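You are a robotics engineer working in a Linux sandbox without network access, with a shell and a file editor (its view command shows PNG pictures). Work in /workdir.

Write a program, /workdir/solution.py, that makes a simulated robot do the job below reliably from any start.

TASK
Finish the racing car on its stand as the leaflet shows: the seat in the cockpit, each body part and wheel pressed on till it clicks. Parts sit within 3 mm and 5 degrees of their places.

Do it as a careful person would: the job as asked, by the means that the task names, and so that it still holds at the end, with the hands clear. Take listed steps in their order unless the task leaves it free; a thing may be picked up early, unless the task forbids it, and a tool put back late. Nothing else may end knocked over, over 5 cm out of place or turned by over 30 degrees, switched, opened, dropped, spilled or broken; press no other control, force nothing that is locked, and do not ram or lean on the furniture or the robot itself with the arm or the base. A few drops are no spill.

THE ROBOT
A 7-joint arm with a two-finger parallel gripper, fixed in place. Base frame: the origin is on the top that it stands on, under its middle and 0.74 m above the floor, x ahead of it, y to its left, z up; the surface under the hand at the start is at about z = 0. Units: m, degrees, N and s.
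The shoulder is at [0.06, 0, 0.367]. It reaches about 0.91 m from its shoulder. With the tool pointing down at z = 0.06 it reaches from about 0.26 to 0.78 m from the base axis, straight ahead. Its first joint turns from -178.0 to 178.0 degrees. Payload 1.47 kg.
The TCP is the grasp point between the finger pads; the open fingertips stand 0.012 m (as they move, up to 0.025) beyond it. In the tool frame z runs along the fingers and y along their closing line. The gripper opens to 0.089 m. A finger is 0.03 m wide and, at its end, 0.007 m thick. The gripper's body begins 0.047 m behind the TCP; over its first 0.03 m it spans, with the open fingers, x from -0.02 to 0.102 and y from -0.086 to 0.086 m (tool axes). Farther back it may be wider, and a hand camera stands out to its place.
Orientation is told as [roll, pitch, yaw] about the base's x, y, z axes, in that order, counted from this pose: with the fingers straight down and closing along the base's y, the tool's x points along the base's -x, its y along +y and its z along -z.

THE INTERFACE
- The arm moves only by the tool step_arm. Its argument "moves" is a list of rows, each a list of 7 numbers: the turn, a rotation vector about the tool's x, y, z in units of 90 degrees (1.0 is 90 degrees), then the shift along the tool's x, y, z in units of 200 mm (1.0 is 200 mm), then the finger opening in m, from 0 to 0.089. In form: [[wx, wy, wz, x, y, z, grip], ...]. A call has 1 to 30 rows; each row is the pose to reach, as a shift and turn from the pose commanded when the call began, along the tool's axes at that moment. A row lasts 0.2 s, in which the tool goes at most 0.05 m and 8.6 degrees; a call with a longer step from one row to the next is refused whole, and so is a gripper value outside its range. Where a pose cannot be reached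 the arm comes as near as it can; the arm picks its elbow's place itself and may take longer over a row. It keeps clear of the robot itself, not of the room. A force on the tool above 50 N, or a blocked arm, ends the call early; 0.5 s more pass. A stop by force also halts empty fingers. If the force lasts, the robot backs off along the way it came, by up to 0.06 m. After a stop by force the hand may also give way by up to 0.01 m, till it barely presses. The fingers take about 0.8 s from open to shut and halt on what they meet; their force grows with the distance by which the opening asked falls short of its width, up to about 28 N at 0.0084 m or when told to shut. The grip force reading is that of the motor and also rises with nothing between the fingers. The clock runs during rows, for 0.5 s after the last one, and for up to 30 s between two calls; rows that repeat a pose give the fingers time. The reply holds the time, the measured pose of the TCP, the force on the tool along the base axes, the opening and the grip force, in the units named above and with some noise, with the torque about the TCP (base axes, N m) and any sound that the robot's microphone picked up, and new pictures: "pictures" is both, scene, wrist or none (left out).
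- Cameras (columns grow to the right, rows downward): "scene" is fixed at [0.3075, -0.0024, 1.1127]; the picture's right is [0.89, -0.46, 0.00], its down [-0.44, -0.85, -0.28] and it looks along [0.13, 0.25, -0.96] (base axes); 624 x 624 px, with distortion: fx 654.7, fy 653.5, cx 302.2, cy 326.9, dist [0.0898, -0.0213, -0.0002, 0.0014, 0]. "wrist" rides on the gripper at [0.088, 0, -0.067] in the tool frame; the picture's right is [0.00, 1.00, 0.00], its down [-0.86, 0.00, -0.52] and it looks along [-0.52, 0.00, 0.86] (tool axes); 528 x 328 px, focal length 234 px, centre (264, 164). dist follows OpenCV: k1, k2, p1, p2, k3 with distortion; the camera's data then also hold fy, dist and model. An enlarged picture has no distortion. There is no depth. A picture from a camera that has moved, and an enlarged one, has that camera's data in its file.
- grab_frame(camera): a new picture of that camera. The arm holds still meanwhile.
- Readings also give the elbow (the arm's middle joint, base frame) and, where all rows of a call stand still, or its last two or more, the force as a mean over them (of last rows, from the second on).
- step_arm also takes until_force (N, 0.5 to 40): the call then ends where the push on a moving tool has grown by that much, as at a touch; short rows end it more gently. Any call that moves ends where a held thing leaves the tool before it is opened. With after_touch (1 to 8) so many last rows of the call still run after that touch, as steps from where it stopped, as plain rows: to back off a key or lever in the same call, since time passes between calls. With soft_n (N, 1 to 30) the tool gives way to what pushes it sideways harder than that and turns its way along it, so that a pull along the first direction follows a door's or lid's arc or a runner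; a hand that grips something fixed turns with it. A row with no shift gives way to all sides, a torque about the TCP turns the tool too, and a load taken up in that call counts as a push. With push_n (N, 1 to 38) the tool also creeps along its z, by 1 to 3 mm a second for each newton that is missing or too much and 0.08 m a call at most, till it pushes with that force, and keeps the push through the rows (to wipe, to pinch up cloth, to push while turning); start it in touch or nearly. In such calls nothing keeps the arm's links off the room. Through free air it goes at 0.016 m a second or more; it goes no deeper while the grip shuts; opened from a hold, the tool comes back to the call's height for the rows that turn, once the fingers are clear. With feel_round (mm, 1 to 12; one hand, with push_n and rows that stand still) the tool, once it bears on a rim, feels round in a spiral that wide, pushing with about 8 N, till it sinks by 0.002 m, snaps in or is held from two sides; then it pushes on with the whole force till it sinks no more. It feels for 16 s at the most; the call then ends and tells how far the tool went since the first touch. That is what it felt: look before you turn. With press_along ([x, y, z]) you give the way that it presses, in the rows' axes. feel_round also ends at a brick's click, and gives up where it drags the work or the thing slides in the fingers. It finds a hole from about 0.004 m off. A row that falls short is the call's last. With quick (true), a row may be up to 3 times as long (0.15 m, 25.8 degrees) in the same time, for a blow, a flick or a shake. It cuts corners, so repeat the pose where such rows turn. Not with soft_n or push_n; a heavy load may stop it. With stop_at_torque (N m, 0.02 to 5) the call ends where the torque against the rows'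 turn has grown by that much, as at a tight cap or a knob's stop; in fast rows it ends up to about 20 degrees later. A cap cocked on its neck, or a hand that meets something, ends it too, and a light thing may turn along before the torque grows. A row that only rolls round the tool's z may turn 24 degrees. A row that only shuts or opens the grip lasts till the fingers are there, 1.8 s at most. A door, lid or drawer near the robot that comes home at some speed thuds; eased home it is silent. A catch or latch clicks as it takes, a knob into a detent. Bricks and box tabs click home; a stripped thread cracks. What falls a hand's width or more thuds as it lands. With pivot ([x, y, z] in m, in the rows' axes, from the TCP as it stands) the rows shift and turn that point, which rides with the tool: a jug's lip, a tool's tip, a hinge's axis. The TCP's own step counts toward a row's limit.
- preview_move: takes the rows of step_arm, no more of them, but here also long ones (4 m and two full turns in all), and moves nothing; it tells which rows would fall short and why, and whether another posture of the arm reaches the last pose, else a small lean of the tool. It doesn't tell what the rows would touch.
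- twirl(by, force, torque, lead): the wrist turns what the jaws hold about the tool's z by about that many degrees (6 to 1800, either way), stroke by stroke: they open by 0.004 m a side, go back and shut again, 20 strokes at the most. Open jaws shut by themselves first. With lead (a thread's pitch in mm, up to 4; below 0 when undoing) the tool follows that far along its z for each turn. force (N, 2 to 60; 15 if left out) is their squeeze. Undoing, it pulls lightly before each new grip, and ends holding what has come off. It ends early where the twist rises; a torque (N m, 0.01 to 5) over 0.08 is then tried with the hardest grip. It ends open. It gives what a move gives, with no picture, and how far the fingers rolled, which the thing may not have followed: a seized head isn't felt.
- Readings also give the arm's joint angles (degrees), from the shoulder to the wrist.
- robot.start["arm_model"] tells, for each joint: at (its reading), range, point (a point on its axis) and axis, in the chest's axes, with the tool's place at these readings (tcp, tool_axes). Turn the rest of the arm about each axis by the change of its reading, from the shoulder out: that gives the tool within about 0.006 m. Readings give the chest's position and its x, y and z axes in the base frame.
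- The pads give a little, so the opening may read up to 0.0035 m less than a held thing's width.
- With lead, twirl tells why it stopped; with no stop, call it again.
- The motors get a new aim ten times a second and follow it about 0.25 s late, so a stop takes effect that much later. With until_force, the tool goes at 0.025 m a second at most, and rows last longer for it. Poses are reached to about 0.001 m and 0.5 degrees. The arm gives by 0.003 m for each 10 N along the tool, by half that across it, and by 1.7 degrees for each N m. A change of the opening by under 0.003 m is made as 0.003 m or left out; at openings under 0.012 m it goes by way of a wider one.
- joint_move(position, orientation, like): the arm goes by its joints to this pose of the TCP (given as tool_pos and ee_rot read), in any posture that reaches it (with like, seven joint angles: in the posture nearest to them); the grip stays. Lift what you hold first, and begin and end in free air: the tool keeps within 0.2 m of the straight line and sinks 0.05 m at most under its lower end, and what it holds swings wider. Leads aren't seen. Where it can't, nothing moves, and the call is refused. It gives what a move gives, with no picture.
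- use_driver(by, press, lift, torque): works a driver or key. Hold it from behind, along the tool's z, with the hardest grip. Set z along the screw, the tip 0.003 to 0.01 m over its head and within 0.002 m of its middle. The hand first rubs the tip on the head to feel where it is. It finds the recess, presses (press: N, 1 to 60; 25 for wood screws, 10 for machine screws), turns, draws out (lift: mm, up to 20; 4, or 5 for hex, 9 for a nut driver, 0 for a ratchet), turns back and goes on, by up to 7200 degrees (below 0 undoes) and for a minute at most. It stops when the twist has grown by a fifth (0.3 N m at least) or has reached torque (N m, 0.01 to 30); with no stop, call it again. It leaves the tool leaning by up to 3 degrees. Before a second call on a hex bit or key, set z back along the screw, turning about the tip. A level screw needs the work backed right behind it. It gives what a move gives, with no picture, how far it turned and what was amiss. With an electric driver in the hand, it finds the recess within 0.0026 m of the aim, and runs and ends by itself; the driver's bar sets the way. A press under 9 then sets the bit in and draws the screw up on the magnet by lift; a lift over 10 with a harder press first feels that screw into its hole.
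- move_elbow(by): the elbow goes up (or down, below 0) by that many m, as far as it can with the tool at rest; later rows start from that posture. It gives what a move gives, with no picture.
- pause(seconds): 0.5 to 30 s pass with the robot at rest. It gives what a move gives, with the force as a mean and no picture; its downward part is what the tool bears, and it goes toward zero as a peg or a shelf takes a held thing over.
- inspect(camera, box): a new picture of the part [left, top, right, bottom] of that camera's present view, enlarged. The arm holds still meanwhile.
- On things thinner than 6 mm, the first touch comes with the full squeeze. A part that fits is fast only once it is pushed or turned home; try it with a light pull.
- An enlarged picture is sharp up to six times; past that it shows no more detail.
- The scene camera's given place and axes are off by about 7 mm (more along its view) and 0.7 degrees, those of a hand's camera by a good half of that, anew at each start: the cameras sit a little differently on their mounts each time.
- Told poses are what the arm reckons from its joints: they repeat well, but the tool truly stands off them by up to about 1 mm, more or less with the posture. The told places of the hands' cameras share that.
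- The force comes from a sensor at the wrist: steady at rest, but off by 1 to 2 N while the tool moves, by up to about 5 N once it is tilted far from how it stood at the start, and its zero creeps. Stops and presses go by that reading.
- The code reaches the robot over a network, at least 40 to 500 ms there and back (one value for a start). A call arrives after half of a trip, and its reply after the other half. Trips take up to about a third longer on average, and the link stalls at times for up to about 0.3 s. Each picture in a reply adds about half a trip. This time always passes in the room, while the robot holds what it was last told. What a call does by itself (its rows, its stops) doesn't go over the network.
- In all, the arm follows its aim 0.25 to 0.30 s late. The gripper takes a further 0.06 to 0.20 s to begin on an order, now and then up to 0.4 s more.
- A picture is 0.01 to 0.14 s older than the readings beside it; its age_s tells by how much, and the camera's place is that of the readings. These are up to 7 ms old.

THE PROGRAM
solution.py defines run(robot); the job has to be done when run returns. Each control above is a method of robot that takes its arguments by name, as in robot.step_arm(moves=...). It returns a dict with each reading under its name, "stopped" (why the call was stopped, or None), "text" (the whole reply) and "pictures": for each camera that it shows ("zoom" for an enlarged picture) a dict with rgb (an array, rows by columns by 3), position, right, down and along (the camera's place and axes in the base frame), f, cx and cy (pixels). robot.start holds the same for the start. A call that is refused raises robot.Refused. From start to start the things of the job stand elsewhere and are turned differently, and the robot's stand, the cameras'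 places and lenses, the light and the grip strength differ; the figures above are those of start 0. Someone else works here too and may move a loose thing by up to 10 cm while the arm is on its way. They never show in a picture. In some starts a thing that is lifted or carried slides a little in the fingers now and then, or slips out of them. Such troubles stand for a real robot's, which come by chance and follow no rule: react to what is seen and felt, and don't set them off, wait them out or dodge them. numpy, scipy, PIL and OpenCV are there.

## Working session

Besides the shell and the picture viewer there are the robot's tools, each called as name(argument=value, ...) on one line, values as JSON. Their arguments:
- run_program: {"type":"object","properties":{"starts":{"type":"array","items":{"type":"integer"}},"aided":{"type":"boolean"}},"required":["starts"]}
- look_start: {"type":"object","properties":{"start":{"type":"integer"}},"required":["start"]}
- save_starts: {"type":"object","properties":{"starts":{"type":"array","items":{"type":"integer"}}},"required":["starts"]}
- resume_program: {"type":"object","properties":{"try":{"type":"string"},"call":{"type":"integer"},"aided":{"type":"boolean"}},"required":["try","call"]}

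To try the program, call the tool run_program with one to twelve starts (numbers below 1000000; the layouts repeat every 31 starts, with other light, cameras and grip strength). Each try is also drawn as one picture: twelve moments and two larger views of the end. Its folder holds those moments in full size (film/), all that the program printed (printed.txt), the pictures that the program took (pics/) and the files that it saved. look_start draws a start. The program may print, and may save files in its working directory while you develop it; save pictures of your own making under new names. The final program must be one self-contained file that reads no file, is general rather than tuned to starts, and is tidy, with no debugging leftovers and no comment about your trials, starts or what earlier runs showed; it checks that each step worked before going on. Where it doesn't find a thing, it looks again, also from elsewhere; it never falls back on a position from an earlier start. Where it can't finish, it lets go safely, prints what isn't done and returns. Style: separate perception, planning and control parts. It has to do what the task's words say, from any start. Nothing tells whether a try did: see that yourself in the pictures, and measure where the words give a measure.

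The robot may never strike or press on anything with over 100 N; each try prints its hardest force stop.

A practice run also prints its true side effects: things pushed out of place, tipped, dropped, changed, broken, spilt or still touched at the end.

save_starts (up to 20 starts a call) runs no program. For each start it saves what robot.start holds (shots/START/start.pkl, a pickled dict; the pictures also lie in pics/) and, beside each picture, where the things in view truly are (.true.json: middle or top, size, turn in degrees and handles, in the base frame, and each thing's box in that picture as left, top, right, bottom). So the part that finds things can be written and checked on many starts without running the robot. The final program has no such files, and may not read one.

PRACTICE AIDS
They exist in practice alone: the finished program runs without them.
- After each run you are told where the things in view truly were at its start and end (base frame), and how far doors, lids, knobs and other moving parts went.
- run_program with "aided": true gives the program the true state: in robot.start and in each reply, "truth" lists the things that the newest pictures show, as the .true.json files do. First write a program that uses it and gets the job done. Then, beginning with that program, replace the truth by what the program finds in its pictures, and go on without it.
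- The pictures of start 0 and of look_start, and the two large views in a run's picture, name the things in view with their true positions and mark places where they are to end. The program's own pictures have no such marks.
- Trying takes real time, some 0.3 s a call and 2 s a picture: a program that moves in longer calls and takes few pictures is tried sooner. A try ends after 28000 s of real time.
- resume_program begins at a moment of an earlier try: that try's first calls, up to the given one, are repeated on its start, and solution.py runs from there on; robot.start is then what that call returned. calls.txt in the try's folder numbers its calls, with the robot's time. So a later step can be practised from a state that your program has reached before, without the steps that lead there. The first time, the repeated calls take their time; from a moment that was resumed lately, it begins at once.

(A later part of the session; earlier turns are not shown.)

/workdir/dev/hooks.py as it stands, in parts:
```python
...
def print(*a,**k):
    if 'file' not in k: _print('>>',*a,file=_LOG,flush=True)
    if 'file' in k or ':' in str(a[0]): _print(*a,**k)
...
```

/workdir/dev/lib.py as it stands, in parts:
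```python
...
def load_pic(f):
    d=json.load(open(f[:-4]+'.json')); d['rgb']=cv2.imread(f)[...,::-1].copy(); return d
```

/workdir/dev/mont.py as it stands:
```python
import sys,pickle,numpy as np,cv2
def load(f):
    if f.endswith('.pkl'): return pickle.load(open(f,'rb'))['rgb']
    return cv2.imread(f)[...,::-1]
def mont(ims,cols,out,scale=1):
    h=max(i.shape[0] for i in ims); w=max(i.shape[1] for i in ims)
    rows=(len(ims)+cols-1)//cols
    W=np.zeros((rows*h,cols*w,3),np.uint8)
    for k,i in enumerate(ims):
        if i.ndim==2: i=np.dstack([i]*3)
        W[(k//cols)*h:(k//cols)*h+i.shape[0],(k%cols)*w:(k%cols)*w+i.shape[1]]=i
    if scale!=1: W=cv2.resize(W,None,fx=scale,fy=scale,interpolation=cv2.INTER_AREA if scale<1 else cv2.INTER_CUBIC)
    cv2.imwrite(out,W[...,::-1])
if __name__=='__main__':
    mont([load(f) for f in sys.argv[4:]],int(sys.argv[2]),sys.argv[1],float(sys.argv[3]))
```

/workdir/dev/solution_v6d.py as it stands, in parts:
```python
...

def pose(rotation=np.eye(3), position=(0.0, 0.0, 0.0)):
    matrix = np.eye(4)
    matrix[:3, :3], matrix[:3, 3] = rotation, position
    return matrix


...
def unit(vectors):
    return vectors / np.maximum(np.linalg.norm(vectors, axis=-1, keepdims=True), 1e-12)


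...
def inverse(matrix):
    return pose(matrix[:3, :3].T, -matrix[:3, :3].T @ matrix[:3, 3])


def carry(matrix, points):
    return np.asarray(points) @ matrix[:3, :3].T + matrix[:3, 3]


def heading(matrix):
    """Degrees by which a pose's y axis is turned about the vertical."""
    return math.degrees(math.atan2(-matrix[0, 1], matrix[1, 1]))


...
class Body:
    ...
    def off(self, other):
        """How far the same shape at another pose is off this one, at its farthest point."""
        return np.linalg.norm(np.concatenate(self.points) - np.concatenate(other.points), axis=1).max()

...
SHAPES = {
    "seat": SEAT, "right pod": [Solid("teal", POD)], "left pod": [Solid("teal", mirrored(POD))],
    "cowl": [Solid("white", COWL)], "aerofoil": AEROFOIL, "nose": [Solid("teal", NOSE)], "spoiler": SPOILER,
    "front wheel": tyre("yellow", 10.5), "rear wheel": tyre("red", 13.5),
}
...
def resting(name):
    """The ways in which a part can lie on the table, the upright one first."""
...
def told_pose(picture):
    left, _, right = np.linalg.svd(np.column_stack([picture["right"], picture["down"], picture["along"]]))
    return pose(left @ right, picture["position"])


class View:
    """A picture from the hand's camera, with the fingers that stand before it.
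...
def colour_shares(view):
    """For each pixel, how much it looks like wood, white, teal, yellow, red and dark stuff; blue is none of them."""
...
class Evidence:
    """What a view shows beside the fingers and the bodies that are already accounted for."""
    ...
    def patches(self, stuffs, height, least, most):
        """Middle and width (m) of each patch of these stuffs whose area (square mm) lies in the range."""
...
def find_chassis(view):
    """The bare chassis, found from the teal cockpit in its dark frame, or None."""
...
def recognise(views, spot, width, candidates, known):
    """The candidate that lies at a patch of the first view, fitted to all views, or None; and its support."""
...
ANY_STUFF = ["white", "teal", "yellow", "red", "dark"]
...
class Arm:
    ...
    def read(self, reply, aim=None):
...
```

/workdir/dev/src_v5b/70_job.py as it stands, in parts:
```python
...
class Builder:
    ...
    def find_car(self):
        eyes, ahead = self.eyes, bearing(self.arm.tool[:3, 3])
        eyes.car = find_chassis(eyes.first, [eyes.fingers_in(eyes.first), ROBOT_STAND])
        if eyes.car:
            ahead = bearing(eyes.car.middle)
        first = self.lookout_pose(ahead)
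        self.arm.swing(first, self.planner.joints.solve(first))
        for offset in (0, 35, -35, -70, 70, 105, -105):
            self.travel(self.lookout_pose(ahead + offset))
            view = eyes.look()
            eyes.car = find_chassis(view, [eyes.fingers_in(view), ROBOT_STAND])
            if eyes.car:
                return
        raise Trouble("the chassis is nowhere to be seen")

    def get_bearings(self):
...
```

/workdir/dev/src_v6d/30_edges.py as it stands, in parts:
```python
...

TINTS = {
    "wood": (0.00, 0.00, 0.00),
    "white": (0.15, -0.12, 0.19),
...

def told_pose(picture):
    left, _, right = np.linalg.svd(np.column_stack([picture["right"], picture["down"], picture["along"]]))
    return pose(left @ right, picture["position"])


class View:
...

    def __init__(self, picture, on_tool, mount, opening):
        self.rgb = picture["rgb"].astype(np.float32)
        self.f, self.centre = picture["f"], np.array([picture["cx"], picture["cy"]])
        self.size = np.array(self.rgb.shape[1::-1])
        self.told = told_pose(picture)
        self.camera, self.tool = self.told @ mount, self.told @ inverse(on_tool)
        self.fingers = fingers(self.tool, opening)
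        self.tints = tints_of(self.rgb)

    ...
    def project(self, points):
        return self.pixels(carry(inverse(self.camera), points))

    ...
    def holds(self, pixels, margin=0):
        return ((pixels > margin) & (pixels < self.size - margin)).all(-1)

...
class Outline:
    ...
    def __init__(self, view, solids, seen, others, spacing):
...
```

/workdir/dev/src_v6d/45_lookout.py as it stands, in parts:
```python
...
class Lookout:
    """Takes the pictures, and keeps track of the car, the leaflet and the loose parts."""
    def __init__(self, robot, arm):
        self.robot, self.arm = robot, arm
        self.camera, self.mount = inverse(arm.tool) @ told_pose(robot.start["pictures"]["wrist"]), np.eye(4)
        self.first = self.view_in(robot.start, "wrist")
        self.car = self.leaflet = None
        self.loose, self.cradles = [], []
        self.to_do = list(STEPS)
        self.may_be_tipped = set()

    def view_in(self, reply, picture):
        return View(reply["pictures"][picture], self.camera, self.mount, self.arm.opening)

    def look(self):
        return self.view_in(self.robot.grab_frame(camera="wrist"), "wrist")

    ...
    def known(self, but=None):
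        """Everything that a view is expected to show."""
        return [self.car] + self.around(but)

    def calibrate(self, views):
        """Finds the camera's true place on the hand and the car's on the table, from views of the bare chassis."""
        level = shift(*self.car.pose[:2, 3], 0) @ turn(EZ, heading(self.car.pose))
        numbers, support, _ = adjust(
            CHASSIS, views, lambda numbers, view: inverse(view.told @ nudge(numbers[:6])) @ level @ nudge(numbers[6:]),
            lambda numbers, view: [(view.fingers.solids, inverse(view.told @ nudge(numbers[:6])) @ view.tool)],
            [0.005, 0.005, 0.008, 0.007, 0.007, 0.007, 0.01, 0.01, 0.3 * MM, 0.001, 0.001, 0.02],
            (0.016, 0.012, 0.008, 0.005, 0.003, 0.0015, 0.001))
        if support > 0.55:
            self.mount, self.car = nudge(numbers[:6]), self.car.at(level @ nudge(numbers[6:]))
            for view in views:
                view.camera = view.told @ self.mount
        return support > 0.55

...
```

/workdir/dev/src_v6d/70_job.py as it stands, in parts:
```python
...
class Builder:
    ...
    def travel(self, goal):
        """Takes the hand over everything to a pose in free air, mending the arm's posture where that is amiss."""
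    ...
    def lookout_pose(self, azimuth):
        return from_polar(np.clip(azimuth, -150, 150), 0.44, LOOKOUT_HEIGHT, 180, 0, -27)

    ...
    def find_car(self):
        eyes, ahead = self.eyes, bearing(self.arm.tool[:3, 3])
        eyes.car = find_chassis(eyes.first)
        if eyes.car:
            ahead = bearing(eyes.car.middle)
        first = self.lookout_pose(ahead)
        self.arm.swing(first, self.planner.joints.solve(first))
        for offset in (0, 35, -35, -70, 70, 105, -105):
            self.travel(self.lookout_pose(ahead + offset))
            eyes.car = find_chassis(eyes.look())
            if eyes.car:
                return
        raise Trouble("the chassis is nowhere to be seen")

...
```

```bash
cd /workdir/dev; cat > t_402.py <<'E'
from lib import *
P=np.array([0.69,0.33,0.021]); ims=[]
for f in sorted(glob.glob('/workdir/runs/083_start12402/pics/*.png'),key=lambda s:int(os.path.basename(s).split('_')[0])):
    if 'scene' in f: continue
    d=json.load(open(f[:-4]+'.json')); T=told_pose(d); s=carry(inverse(T),P)
    if s[2]<0: continue
    px=s[:2]/s[2]*d['f']+[d['cx'],d['cy']]
    if 'zoom' in f and 100<px[0]<428 and 50<px[1]<278:
        print(os.path.basename(f),px.round(),round(d['f']),np.array(d['position']).round(2),round(s[2],2),round(unit(T[:3,3]-P)[2],2))
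        im=cv2.imread(f)[...,::-1].copy(); cv2.putText(im,os.path.basename(f),(4,16),0,0.6,(255,0,0),2); ims.append(im)
print(len(ims)); mont(ims[:16],4,'/tmp/m.png',0.7)
E
python3 t_402.py
```

```text
060_zoom.png [271. 175.] 1387 [0.53 0.13 0.52] 0.48 0.89
061_zoom.png [292. 270.] 1394 [0.53 0.13 0.52] 0.48 0.89
081_zoom.png [203. 170.] 1180 [ 0.53 -0.12  0.52] 0.5 0.72
172_zoom.png [261. 162.] 1403 [0.68 0.03 0.36] 0.41 0.75
397_zoom.png [266. 172.] 1394 [0.48 0.25 0.52] 0.48 0.91
433_zoom.png [268. 172.] 1387 [0.53 0.13 0.52] 0.48 0.89
454_zoom.png [210. 166.] 1187 [ 0.53 -0.12  0.52] 0.5 0.72
523_zoom.png [257. 159.] 1403 [0.67 0.03 0.36] 0.41 0.75
566_zoom.png [268. 171.] 1403 [0.47 0.26 0.52] 0.48 0.91
682_zoom.png [269. 173.] 1369 [0.53 0.12 0.52] 0.48 0.89
862_zoom.png [269. 169.] 1387 [0.53 0.13 0.52] 0.48 0.89
881_zoom.png [195. 170.] 1180 [ 0.53 -0.12  0.52] 0.49 0.72
946_zoom.png [261. 159.] 1394 [0.68 0.03 0.36] 0.41 0.75
997_zoom.png [266. 173.] 1369 [0.53 0.13 0.52] 0.48 0.89
1016_zoom.png [195. 170.] 1164 [ 0.53 -0.12  0.52] 0.49 0.72
1080_zoom.png [259. 161.] 1394 [0.67 0.03 0.36] 0.41 0.75
1129_zoom.png [269. 172.] 1387 [0.53 0.13 0.52] 0.48 0.89
1146_zoom.png [197. 168.] 1187 [ 0.53 -0.12  0.52] 0.5 0.72
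1209_zoom.png [264. 162.] 1394 [0.67 0.03 0.36] 0.41 0.75
19
```

View /tmp/m.png

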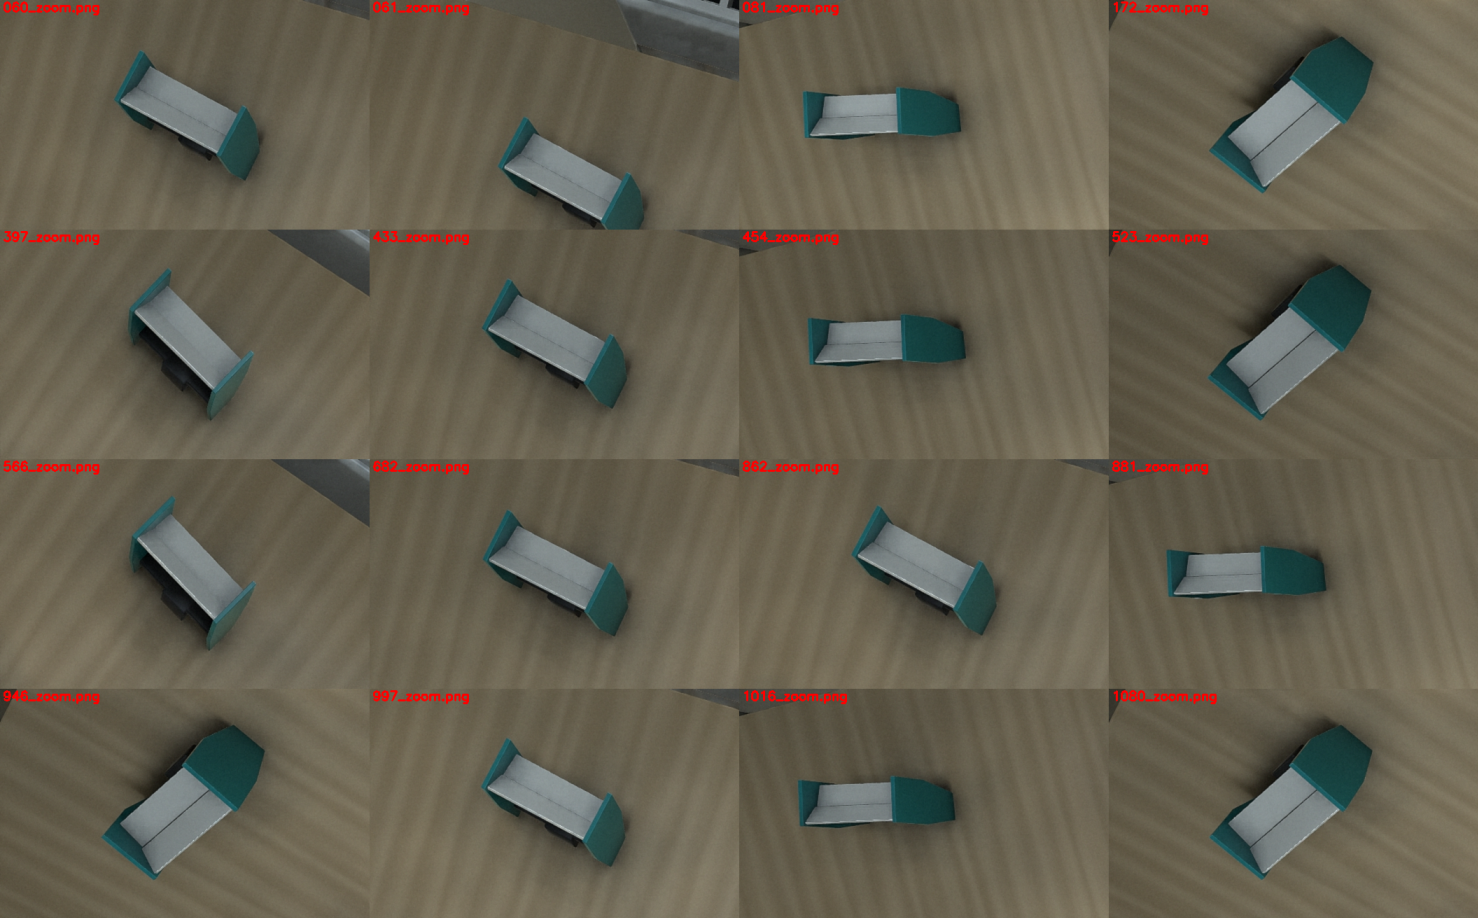

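```bash
cd /workdir/dev; cat > t_402b.py <<'E'
from lib import *
PAL=np.array([[200,160,100],[255,255,255],[0,170,170],[255,230,0],[230,0,0],[20,20,20]],np.float32)
ims=[]
for n in ['052_wrist','060_zoom','081_zoom','172_zoom','397_zoom']:
    d=load_pic(f'/workdir/runs/083_start12402/pics/{n}.png')
    v=View(d,pose(np.eye(3),np.array([0.088,0,-0.067])),np.eye(4),0.089)
    rgb=v.rgb; red, green, blue = np.moveaxis(np.log(cv2.GaussianBlur(rgb, (0, 0), 0.7) + 15.0), -1, 0)
    wooden = (red - blue > 0.31) & (red - blue < 0.8) & (green > 4.6)
    print(n,'wooden share',wooden.mean().round(3),'median green',np.median(green).round(2),'r-b',np.percentile(red-blue,[10,50,90]).round(2),'r-g',np.median(red-green).round(2),'median tints',np.median(v.tints.reshape(-1,3),0))
    sh=colour_shares(v); ims+= [d['rgb'],(sh@PAL).clip(0,255).astype(np.uint8)]
mont(ims,4,'/tmp/m.png',0.7)
E
python3 t_402b.py
```

```text
052_wrist wooden share 0.092 median green 4.99 r-b [-0.07  0.22  0.34] r-g 0.05 median tints [ 0.04  -0.081  0.069]
060_zoom wooden share 0.0 median green 4.7 r-b [0.04 0.23 0.26] r-g 0.06 median tints [-0.502 -0.091  0.107]
081_zoom wooden share 0.0 median green 4.78 r-b [0.15 0.24 0.26] r-g 0.06 median tints [-0.42  -0.09   0.104]
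172_zoom wooden share 0.0 median green 4.75 r-b [-0.07  0.24  0.27] r-g 0.06 median tints [-0.453 -0.09   0.102]
397_zoom wooden share 0.0 median green 4.71 r-b [-0.02  0.22  0.25] r-g 0.06 median tints [-0.492 -0.094  0.113]
```

View /tmp/m.png

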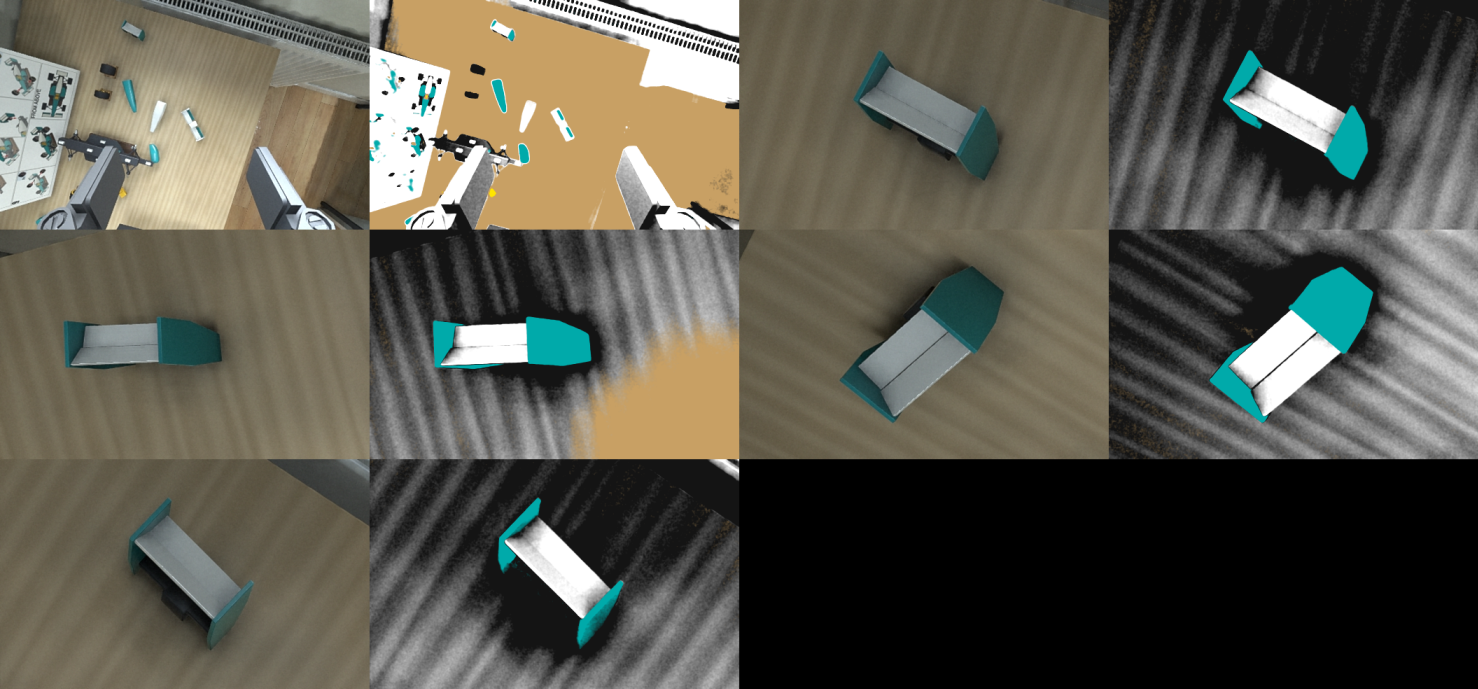

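```bash
cd /workdir/dev; ls ../shots | wc -l; ls ../runs | wc -l; df -h /workdir | tail -1; nproc; cat > t_warm.py <<'E'
from lib import *
rows={}
for r in sorted(glob.glob('/workdir/runs/*')):
    st=int(r.split('start')[-1].split('_')[0]) if 'start' in r else None
    fs=sorted(glob.glob(r+'/pics/*_zoom.png'),key=lambda s:int(os.path.basename(s).split('_')[0]))
    if st is None or len(fs)<10 or not os.path.exists(r+'/pics/003_wrist.png'): continue
    rows[st]=(r,fs)
out=[]
for st,(r,fs) in rows.items():
    vals=[]
    for f in fs[1:11]:
        rgb=cv2.imread(f)[::4,::4,::-1].astype(np.float32); red,green,blue=np.moveaxis(np.log(rgb+15),-1,0)
        w=(red-blue>0.31)&(red-blue<0.8)&(green>4.6)
        vals.append((np.median(red-blue),np.median(green),np.median(red-green),w.mean()))
    v=np.array(vals); out.append((np.median(v[:,0]),st,np.percentile(v[:,0],[15,85]).round(2),np.percentile(v[:,1],[0,50,100]).round(2),np.median(v[:,2]).round(2),(v[:,3]<0.1).sum()))
out.sort(key=lambda x:x[0])
for o in out[:22]+out[-8:]: print(f'{o[0]:.2f}',*o[1:])
print(len(out),np.percentile([o[0] for o in out],[5,25,50,75,95]))
E
python3 t_warm.py
```

```text
32
237
/dev/vda        252G   12G   70G  15% /
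2
0.22 12402 [0.21 0.23] [4.85 5.06 5.2 ] 0.05 10
0.27 74 [0.26 0.28] [4.9  5.03 5.23] 0.07 8
0.29 116 [0.28 0.3 ] [4.93 5.01 5.11] 0.08 0
0.30 12429 [0.29 0.3 ] [4.75 4.99 5.19] 0.09 0
0.30 1003 [0.28 0.32] [4.86 5.12 5.3 ] 0.1 1
0.31 55 [0.3  0.32] [5.   5.14 5.24] 0.11 0
0.31 12 [0.3  0.32] [4.8  5.1  5.28] 0.11 0
0.32 50 [0.3  0.33] [4.94 5.08 5.22] 0.11 0
0.32 37 [0.3  0.32] [5.09 5.23 5.38] 0.1 0
0.32 5 [0.31 0.33] [5.09 5.29 5.41] 0.11 0
0.33 12428 [0.31 0.34] [5.16 5.2  5.28] 0.1 0
0.33 41 [0.31 0.33] [4.78 5.04 5.27] 0.13 0
0.34 8 [0.33 0.36] [5.1  5.22 5.39] 0.11 0
0.35 14 [0.34 0.36] [4.86 5.01 5.13] 0.1 0
0.35 78 [0.34 0.37] [5.08 5.25 5.37] 0.14 0
0.36 53 [0.35 0.37] [5.   5.16 5.29] 0.13 0
0.36 13 [0.35 0.37] [4.9  5.03 5.11] 0.13 0
0.36 20 [0.34 0.39] [5.22 5.28 5.46] 0.09 0
0.36 23 [0.36 0.38] [4.99 5.11 5.21] 0.12 0
0.36 76 [0.34 0.37] [5.07 5.17 5.23] 0.13 0
0.36 90 [0.35 0.37] [5.12 5.19 5.26] 0.12 0
0.36 12413 [0.35 0.38] [4.84 5.09 5.35] 0.13 0
0.47 72 [0.46 0.48] [4.94 5.16 5.2 ] 0.16 0
0.48 32 [0.45 0.5 ] [4.77 5.11 5.2 ] 0.18 0
0.49 48 [0.48 0.49] [4.77 5.   5.15] 0.18 0
0.49 86 [0.48 0.5 ] [4.9  5.19 5.41] 0.18 0
0.50 21 [0.49 0.51] [5.08 5.19 5.23] 0.22 0
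0.51 8128 [0.48 0.54] [4.73 5.01 5.24] 0.19 0
0.52 9 [0.5  0.53] [4.78 5.07 5.18] 0.18 0
0.52 59 [0.51 0.54] [4.79 5.11 5.21] 0.19 0
95 [0.305 0.364 0.412 0.447 0.486]
```

```bash
cd /workdir/dev; cat > t_first.py <<'E'
from lib import *
ims=[]
for r in sorted(glob.glob('/workdir/runs/083*'))+sorted(glob.glob('/workdir/runs/082*'))[:3]:
    for n in('000_wrist','003_wrist'):
        im=cv2.imread(f'{r}/pics/{n}.png')[...,::-1].copy(); cv2.putText(im,r.split('start')[-1]+' '+n,(4,22),0,0.8,(255,0,0),2); ims.append(im)
mont(ims,6,'/tmp/m.png',0.48)
E
python3 t_first.py; cat t_rec.py fits.py | head -70; grep -n "View(\|tints_of" *.py ../src/*.py | grep -v solution_ | cut -c1-150
```

```text
from fits import *
ims=[]
for run in sys.argv[1:]:
    for who,n,v,bodies,known,(spot,width,cands) in load_fits(run,lambda who,n,name: who=='recognise'):
        pass
        t0=time.time(); b,s=recognise([v],spot,width,[unplain(c) for c in cands],known); old=bodies[0] if bodies else None
        if (b is None)!=(old is None) or (b and (b.name!=old.name or b.off(old)>0.003)):
            print(run,n,old and (old.name,six(old.pose)),'->',b and (b.name,six(b.pose),round(s,2),lies_flat(b)),f'{time.time()-t0:.1f}s',flush=True); ims.append(overlay(v,[b] if b else [],others=known))
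if ims: save(ims[:16],4,0.75)
from lib import *
def six(T): return np.r_[T[:3,3]*1000,np.degrees(rotation_vector(T))].round(1)
def unplain(p):
    name,solids,T=p
    return Body(name,SHAPES[name] if solids is None else [Solid(s,q/MM,pl) for s,q,pl in solids],T)
def load_fits(run,want=lambda who,n,name:True):
    f=open(f'../runs/{run}/fits.pkl','rb')
    while True:
        try: who,n,jpg,fo,c,told,cam,bodies,others,rest=pickle.load(f)
        except EOFError: return
        if not want(who,n,bodies[0][0] if bodies else None): continue
        v=View(dict(rgb=cv2.imdecode(np.frombuffer(jpg,np.uint8),1),f=fo,cx=c[0],cy=c[1],right=told[:3,0],down=told[:3,1],along=told[:3,2],position=told[:3,3]),np.eye(4),inverse(told)@cam,0.05)
        v.fingers=[unplain(b) for b in others if b[0]=='hand'][0]; v.tool=v.fingers.pose
        yield who,n,v,[unplain(b) for b in bodies],[unplain(b) for b in others if b[0]!='hand'],rest
def save(ims,cols=3,scale=0.8):
    fs=[]
    for i,im in enumerate(ims): cv2.imwrite(f'/tmp/im{i}.png',im[...,::-1]); fs.append(f'/tmp/im{i}.png')
    os.system(f'python3 mont.py ../v/a.png {cols} {scale} '+' '.join(fs))
exp_survey.py:12:    cam=inverse(A.tool)@View(robot.start['pictures']['wrist'],0).told
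exp_survey.py:20:        rep=robot.grab_frame(camera='wrist'); p=rep['pictures']['wrist']; out['survey'].append(p); v=View(p,0)
fit_chassis.py:24:    V=[View(p,wood_of(p['rgb'])) for p in pics]
fit_more.py:26:            v=View(p,wood,MOUNT); v.g=g; v.side=side; V.append(v)
fit_more.py:30:    d=pickle.load(open(f'../shots/{s}/start.pkl','rb')); v=View(d['pictures']['wrist'],0); C=inverse(pose(base.rot_of(d['ee_rot']),d['t
fit_parts.py:9:        p=pickle.load(open(f,'rb')); V.append(View(p,wood_of(p['rgb']),MOUNT))
fits.py:12:        v=View(dict(rgb=cv2.imdecode(np.frombuffer(jpg,np.uint8),1),f=fo,cx=c[0],cy=c[1],right=told[:3,0],down=told[:3,1],along=told[:3,2],
m2.py:8:    try: v=View(pickle.load(open(f'../runs/007_start17/{f}.pkl','rb')),0,MOUNT)
t_402b.py:6:    v=View(d,pose(np.eye(3),np.array([0.088,0,-0.067])),np.eye(4),0.089)
t_chassis.py:5:    st=pickle.load(open(f'../shots/{s}/start.pkl','rb')); v=View(st['pictures']['wrist']); tool=tool_pose(st['tool_pos'],st['ee_rot'])
t_parts.py:6:    st=pickle.load(open(f'../shots/{s}/start.pkl','rb')); cam=inverse(tool_pose(st['tool_pos'],st['ee_rot']))@View(st['pictures']['wrist'
t_parts.py:7:    V=[View(p) for p in d['survey']]; H=[fingers(v.told@inverse(cam),0.089) for v in V]
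t_parts.py:9:    C=[View(p) for p in d['cal']]; HC={v:fingers(v.told@inverse(cam) if i else H[0].pose,0.089) for i,v in enumerate(C)}
t_parts.py:13:    V=[View(p,M) for p in d['survey']]; lf=find_leaflet(V,H,car); print('leaf',carry(lf.pose,[0,.0965,0]),heading(lf.pose),[ (q['centre'
t_parts.py:17:    t.append(overlay(V[0],[car,lf,H[0],ROBOT_STAND])); t.append(overlay(View(d['cal'][1],M),[car,HC[C[1]],ROBOT_STAND]))
t_parts.py:20:        v=View(z,M); q=d['truth'][i]; h=min(H,key=lambda h:np.linalg.norm((h.pose@cam)[:3,3]-v.told[:3,3])); t0=time.time()
t_tint.py:3:    rgb=cv2.imread(f)[...,::-1].astype(np.float32); t=tints_of(rgb); print(f[-20:],[(p,t[p[1],p[0]].round(2).tolist()) for p in pts])
t_wheel81.py:7:    p=load_pic(f'../runs/{run}/pics/{f}_zoom.png'); v=View(p,shift(0,0,1),np.eye(4),0.089)
t_wheels.py:12:        p=load_pic(f); v=View(p,shift(0,0,1),np.eye(4),0.089); d=np.linalg.norm(v.camera[:3,3]-spot)
t_zone.py:6:        d=load_pic(f'../shots/{s}/pics/000_scene.png'); v=View(d); im=d['rgb']
tints.py:19:        p=pickle.load(open(f'../shots/{s}/start.pkl','rb'))['pictures']['wrist']; w=wood_of(p['rgb']); ws.append(w); v=View(p,w); tiles.ap
tints.py:29:        p=pickle.load(open(f,'rb')); w=wood_of(p['rgb']); ws.append(w); add(View(p,w,MOUNT),B,3,2)
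../src/30_edges.py:25:def tints_of(rgb):
../src/30_edges.py:51:        self.tints = tints_of(self.rgb)
../src/45_lookout.py:28:        return View(reply["pictures"][picture], self.camera, self.mount, self.arm.opening)[ WARN:0@0.489] global loadsave.cpp:275 findDecoder imread_('/workdir/runs/083_start12407/pics/003_wrist.png'): can't open/read file: check file path/integrity
Traceback (most recent call last):
  File "/workdir/dev/t_first.py", line 5, in <module>
    im=cv2.imread(f'{r}/pics/{n}.png')[...,::-1].copy(); cv2.putText(im,r.split('start')[-1]+' '+n,(4,22),0,0.8,(255,0,0),2); ims.append(im)
       ~~~~~~~~~~~~~~~~~~~~~~~~~~~~~~~^^^^^^^^^^
TypeError: 'NoneType' object is not subscriptable
```

View /tmp/m.png

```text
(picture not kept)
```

```bash
cd /workdir/dev; cat > t_first.py <<'E'
from lib import *
ims=[]
for r in sorted(glob.glob('/workdir/runs/083*'))+sorted(glob.glob('/workdir/runs/082*'))[:3]:
    for f in sorted(glob.glob(r+'/pics/0??_wrist.png'))[:2]:
        im=cv2.imread(f)[...,::-1].copy(); cv2.putText(im,r.split('start')[-1]+' '+f[-13:-10],(4,22),0,0.8,(255,0,0),2); ims.append(im)
mont(ims,6,'/tmp/m.png',0.48)
E
python3 t_first.py
```

```text
(no output)
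```

View /tmp/m.png

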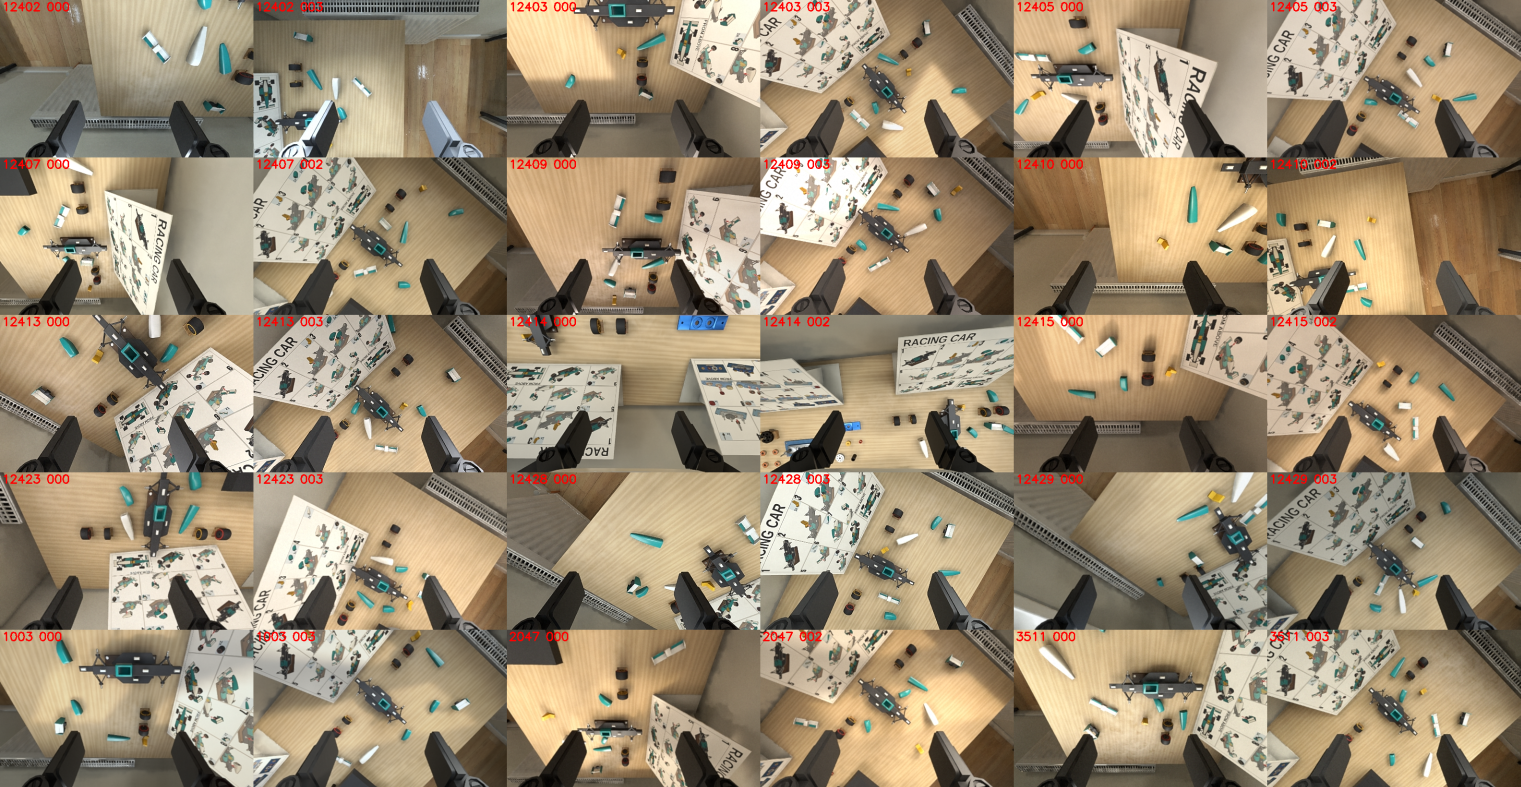

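```bash
cd /workdir; python3 - <<'E'
import re
p='src/30_edges.py'; s=open(p).read()
old=s[s.index('def tints_of(rgb):'):s.index('def told_pose')]
new='''def colours_of(rgb):
    """Brightness, redness and blueness on a log scale."""
    red, green, blue = np.moveaxis(np.log(cv2.GaussianBlur(rgb, (0, 0), 0.7) + 15.0), -1, 0)
    return np.stack([green, red - green, blue - green], -1)


def tints_of(colours, wood):
    """Colours counted from that of the table's wood: as it is in this picture, or else as it is expected."""
    warmth = (colours - wood) @ [0, 1, -1]
    wooden = (warmth > -0.12) & (warmth < 0.37) & (colours[..., 0] > 4.6)
    return (colours - (np.median(colours[wooden], 0) if wooden.mean() > 0.03 else wood)).astype(np.float32)


'''
s=s.replace(old,new)
s=s.replace('''TINTS = {
    "wood"''','''PALE_WOOD = (5.2, 0.15, -0.28)
TINTS = {
    "wood"''')
s=s.replace('def __init__(self, picture, on_tool, mount, opening):','def __init__(self, picture, on_tool, mount, opening, wood):')
s=s.replace('self.tints = tints_of(self.rgb)','self.tints = tints_of(colours_of(self.rgb), wood)')
open(p,'w').write(s)
p='src/45_lookout.py'; s=open(p).read()
s=s.replace('''        self.first = self.view_in(robot.start, "wrist")
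''','''        self.wood = PALE_WOOD
        self.first = self.view_in(robot.start, "wrist")
''')
s=s.replace('self.camera, self.mount, self.arm.opening)','self.camera, self.mount, self.arm.opening, self.wood)')
s=s.replace('''    def calibrate(self, views):''','''    def learn_wood(self, view):
        """Notes the colour that the table has in this light and through this camera, from beside the car."""
        grid = itertools.product(np.linspace(-0.3, 0.3, 61), np.linspace(-0.16, 0.06, 23), [0.0])
        pixels = view.project(carry(self.car.pose, list(grid)))
        columns, rows = pixels[view.holds(pixels)].astype(int).T
        bare = Evidence(view, self.known()).open[rows, columns]
        if bare.sum() > 100:
            self.wood = np.median(colours_of(view.rgb)[rows, columns][bare], 0)

    def calibrate(self, views):''')
open(p,'w').write(s)
p='src/70_job.py'; s=open(p).read()
s=s.replace('''            eyes.car = find_chassis(eyes.look())
            if eyes.car:
                return
''','''            view = eyes.look()
            eyes.car = find_chassis(view)
            if eyes.car:
                eyes.learn_wood(view)
                return
''')
open(p,'w').write(s)
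E
diff -r src dev/src_v6d | head -80
cd dev; sed -i 's/inverse(told)@cam,0.05)/inverse(told)@cam,0.05,PALE_WOOD)/' fits.py; sed -i 's/np.eye(4),0.089)/np.eye(4),0.089,PALE_WOOD)/' t_wheels.py
cat > t_learn.py <<'E'
from lib import *
ON=pose(np.array([[0,1,0],[-0.857,0,-0.515],[-0.515,0,0.857]]).T,np.array([0.088,0,-0.067]))
def key(s): return int(os.path.basename(s).split('_')[0])
def cast(d,k,g=1.0):
    d=dict(d); d['rgb']=(d['rgb']*np.exp([k/2,0,-k/2])*g).clip(0,255); return d
def learn(r,k=0.0):
    for f in sorted(glob.glob(r+'/pics/*_wrist.png'),key=key)[1:5]:
        v=View(cast(load_pic(f),k),ON,np.eye(4),0.089,PALE_WOOD); car=find_chassis(v)
        if car:
            L=Lookout.__new__(Lookout); L.car=car; L.leaflet=None; L.loose=[]; L.wood=PALE_WOOD; L.learn_wood(v); return np.array(L.wood),car,os.path.basename(f)
    return None,None,None
def runs():
    rows={}
    for r in sorted(glob.glob('/workdir/runs/*')):
        if 'start' not in r or int(os.path.basename(r)[:3])<30: continue
        fs=sorted(glob.glob(r+'/pics/*_zoom.png'),key=key)
        if len(fs)>=10 and len(glob.glob(r+'/pics/00[1-9]_wrist.png'))>=2 and 'joint_move' in open(r+'/calls.txt').readline(): rows[int(r.split('start')[-1].split('_')[0])]=(r,fs)
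    return rows
if __name__=='__main__':
    out=[]
    for st,(r,fs) in runs().items():
        w=np.median([np.median(colours_of(cv2.imread(f)[::4,::4,::-1].astype(np.float32)).reshape(-1,3),0) for f in fs[1:11]],0)
        got,car,f=learn(r)
        if got is None: print(st,'no car'); continue
        e=(got-w)@[0,1,-1]; out.append(e)
        if abs(e)>0.03 or st in(12402,74): print(st,f,got.round(2),w.round(2),round(e,3),flush=True)
    print(len(out),np.percentile(out,[0,5,50,95,100]).round(3))
E
time timeout 550 python3 t_learn.py
```

```text
diff -r src/30_edges.py dev/src_v6d/30_edges.py
7d6
< PALE_WOOD = (5.2, 0.15, -0.28)
26,27c25,26
< def colours_of(rgb):
<     """Brightness, redness and blueness on a log scale."""
---
> def tints_of(rgb):
>     """Brightness, redness and blueness on a log scale, counted from those of the table's wood."""
29,36c28,31
<     return np.stack([green, red - green, blue - green], -1)
< 
< 
< def tints_of(colours, wood):
<     """Colours counted from that of the table's wood: as it is in this picture, or else as it is expected."""
<     warmth = (colours - wood) @ [0, 1, -1]
<     wooden = (warmth > -0.12) & (warmth < 0.37) & (colours[..., 0] > 4.6)
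<     return (colours - (np.median(colours[wooden], 0) if wooden.mean() > 0.03 else wood)).astype(np.float32)
---
>     colours = np.stack([green, red - green, blue - green], -1)
>     wooden = (red - blue > 0.31) & (red - blue < 0.8) & (green > 4.6)
>     wood = np.median(colours[wooden], 0) if wooden.mean() > 0.03 else (5.2, 0.15, -0.28)
>     return (colours - wood).astype(np.float32)
49c44
<     def __init__(self, picture, on_tool, mount, opening, wood):
---
>     def __init__(self, picture, on_tool, mount, opening):
56c51
<         self.tints = tints_of(colours_of(self.rgb), wood)
---
>         self.tints = tints_of(self.rgb)
diff -r src/45_lookout.py dev/src_v6d/45_lookout.py
21d20
<         self.wood = PALE_WOOD
29c28
<         return View(reply["pictures"][picture], self.camera, self.mount, self.arm.opening, self.wood)
---
>         return View(reply["pictures"][picture], self.camera, self.mount, self.arm.opening)
57,65d55
< 
<     def learn_wood(self, view):
<         """Notes the colour that the table has in this light and through this camera, from beside the car."""
<         grid = itertools.product(np.linspace(-0.3, 0.3, 61), np.linspace(-0.16, 0.06, 23), [0.0])
<         pixels = view.project(carry(self.car.pose, list(grid)))
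<         columns, rows = pixels[view.holds(pixels)].astype(int).T
<         bare = Evidence(view, self.known()).open[rows, columns]
<         if bare.sum() > 100:
<             self.wood = np.median(colours_of(view.rgb)[rows, columns][bare], 0)
diff -r src/70_job.py dev/src_v6d/70_job.py
85,86c85
<             view = eyes.look()
<             eyes.car = find_chassis(view)
---
>             eyes.car = find_chassis(eyes.look())
88d86
<                 eyes.learn_wood(view)
4 003_wrist.png [ 5.22  0.22 -0.31] [ 5.36  0.19 -0.28] 0.061
68 003_wrist.png [ 5.41  0.08 -0.25] [ 5.21  0.11 -0.26] -0.033
71 002_wrist.png [ 5.23  0.09 -0.15] [ 5.05  0.1  -0.18] -0.037
74 003_wrist.png [ 5.19  0.07 -0.2 ] [ 5.03  0.07 -0.2 ] 0.002
4242 003_wrist.png [ 5.5   0.08 -0.26] [ 5.32  0.14 -0.25] -0.047
12402 006_wrist.png [ 5.08  0.05 -0.17] [ 5.05  0.05 -0.17] -0.001
112 [-0.047 -0.017 -0.     0.011  0.061]
real	4m10.507s
user	4m6.808s
sys	0m1.047s
```

```bash
cd /workdir/dev; cat > t_learn2.py <<'E'
from t_learn import *
r='/workdir/runs/083_start12402'
names=['seat','right pod','left pod','cowl','aerofoil','nose','spoiler','front wheel','rear wheel']
for k,g in((0,1),(0,0.8),(0,0.65),(-0.1,1)):
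    wood,car,f=learn(r,k); res=[]
    if wood is None: print(k,g,'no car'); continue
    for n in('060','081','172','397'):
        v=View(cast(load_pic(f'{r}/pics/{n}_zoom.png'),k,g),ON,np.eye(4),0.089,wood)
        left=[(p,s) for p,s in Evidence(v,[car]).patches(ANY_STUFF,0.015,120,12000) if math.dist(p,[0.69,0.33,0.015])<0.04]
        if not left: res.append('no patch'); continue
        b,s=recognise([v],*max(left,key=lambda p:p[1]),[resting(n)[0] for n in names],[car])
        res.append(b and (b.name,b.middle.round(3).tolist(),round(heading(b.pose)),round(float(s),2)))
    print(k,g,wood.round(2),res,flush=True)
R=runs()
for st in(12402,74,116,12429,1003,55,59,9,8128):
    base=learn(R[st][0])
    o=[]
    for k in((-0.08,-0.16) if st not in(59,9,8128) else (0.08,0.16)):
        w,car,f=learn(R[st][0],k); o.append(None if w is None else (f[:3],round(float(w@[0,1,-1]),2),round(car.off(base[1])*1000,1)))
    print(st,base[2][:3],round(float(base[0]@[0,1,-1]),2),o,flush=True)
E
time timeout 550 python3 t_learn2.py
```

```text
0 1 [ 5.08  0.05 -0.17] [('spoiler', [0.691, 0.329, 0.02], 78, 0.93), ('spoiler', [0.692, 0.328, 0.02], 78, 0.95), ('spoiler', [0.689, 0.328, 0.02], 78, 0.85), ('spoiler', [0.691, 0.329, 0.02], 78, 0.87)]
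0 0.8 [ 5.08  0.05 -0.17] [('spoiler', [0.691, 0.329, 0.02], 78, 0.93), ('spoiler', [0.692, 0.328, 0.02], 78, 0.95), ('spoiler', [0.689, 0.328, 0.02], 78, 0.85), ('spoiler', [0.691, 0.329, 0.02], 78, 0.86)]
0 0.65 [ 5.08  0.05 -0.17] [('spoiler', [0.691, 0.329, 0.02], 78, 0.93), ('spoiler', [0.692, 0.328, 0.02], 78, 0.95), ('spoiler', [0.689, 0.328, 0.02], 78, 0.84), None]
-0.1 1 [ 5.08  0.01 -0.12] [('spoiler', [0.691, 0.329, 0.02], 78, 0.93), ('spoiler', [0.692, 0.328, 0.02], 78, 0.95), ('spoiler', [0.689, 0.328, 0.02], 78, 0.86), ('spoiler', [0.691, 0.329, 0.02], 78, 0.87)]
12402 006 0.22 [('006', 0.15, np.float64(0.1)), ('006', 0.08, np.float64(0.1))]
74 003 0.27 [('003', 0.2, np.float64(0.3)), ('003', 0.13, np.float64(0.5))]
116 003 0.29 [('003', 0.22, np.float64(0.2)), ('003', 0.15, np.float64(0.4))]
12429 003 0.29 [('011', 0.22, np.float64(3.6)), ('003', 0.15, np.float64(0.6))]
1003 003 0.31 [('003', 0.23, np.float64(0.2)), ('003', 0.16, np.float64(0.4))]
55 003 0.33 [('006', 0.26, np.float64(0.3)), ('003', 0.18, np.float64(0.5))]
59 003 0.53 [('003', 0.6, np.float64(0.0)), ('003', 0.67, np.float64(0.0))]
9 003 0.51 [('003', 0.58, np.float64(0.0)), ('003', 0.65, np.float64(0.1))]
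8128 003 0.51 [('003', 0.58, np.float64(0.0)), ('003', 0.65, np.float64(0.1))]
real	1m58.848s
user	1m58.390s
sys	0m0.207s
```

```bash
cd /workdir; python3 - <<'E'
p='src/30_edges.py'; s=open(p).read()
s=s.replace('PALE_WOOD = (5.2, 0.15, -0.28)\n','''# Brightness, redness and blueness of pale wood in warm light and in cool light, and of each stuff counted from wood.
WARM_WOOD, COOL_WOOD = (5.2, 0.15, -0.28), (5.2, 0.06, -0.17)
''')
open(p,'w').write(s)
p='src/45_lookout.py'; s=open(p).read()
s=s.replace('PALE_WOOD','WARM_WOOD')
open(p,'w').write(s)
p='src/70_job.py'; s=open(p).read()
s=s.replace('''        for offset in (0, 35, -35, -70, 70, 105, -105):
            self.travel(self.lookout_pose(ahead + offset))
''','''        for wood, offset in itertools.product((WARM_WOOD, COOL_WOOD), (0, 35, -35, -70, 70, 105, -105)):
            self.travel(self.lookout_pose(ahead + offset))
            eyes.wood = wood
''')
open(p,'w').write(s)
E
cd dev; sed -i 's/PALE_WOOD/WARM_WOOD/g' fits.py t_wheels.py t_learn.py
cat > t_learn3.py <<'E'
from t_learn import *
R=runs()
for st in(12429,55,12402,74):
    base=learn(R[st][0]); d=load_pic(R[st][0]+'/pics/'+base[2])
    print(st,[(lambda c:c and round(float(c.off(base[1]))*1000,1))(find_chassis(View(cast(d,k),ON,np.eye(4),0.089,COOL_WOOD))) for k in(0,-0.08,-0.16)],flush=True)
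E
timeout 300 python3 t_learn3.py; ./build.sh; cd ..; awk 'length>120' solution.py | wc -l; grep -n "PALE_WOOD" solution.py; sed -n '/def find_car/,/nowhere/p' solution.py
```

```text
12429 [0.1, 0.1, 0.1]
55 [0.1, 0.1, 0.1]
12402 [0.4, 0.4, 0.4]
74 [0.3, 0.3, 0.3]
0
    def find_car(self):
        eyes, ahead = self.eyes, bearing(self.arm.tool[:3, 3])
        eyes.car = find_chassis(eyes.first)
        if eyes.car:
            ahead = bearing(eyes.car.middle)
        first = self.lookout_pose(ahead)
        self.arm.swing(first, self.planner.joints.solve(first))
        for wood, offset in itertools.product((WARM_WOOD, COOL_WOOD), (0, 35, -35, -70, 70, 105, -105)):
            self.travel(self.lookout_pose(ahead + offset))
            eyes.wood = wood
            view = eyes.look()
            eyes.car = find_chassis(view)
            if eyes.car:
                eyes.learn_wood(view)
                return
        raise Trouble("the chassis is nowhere to be seen")
```

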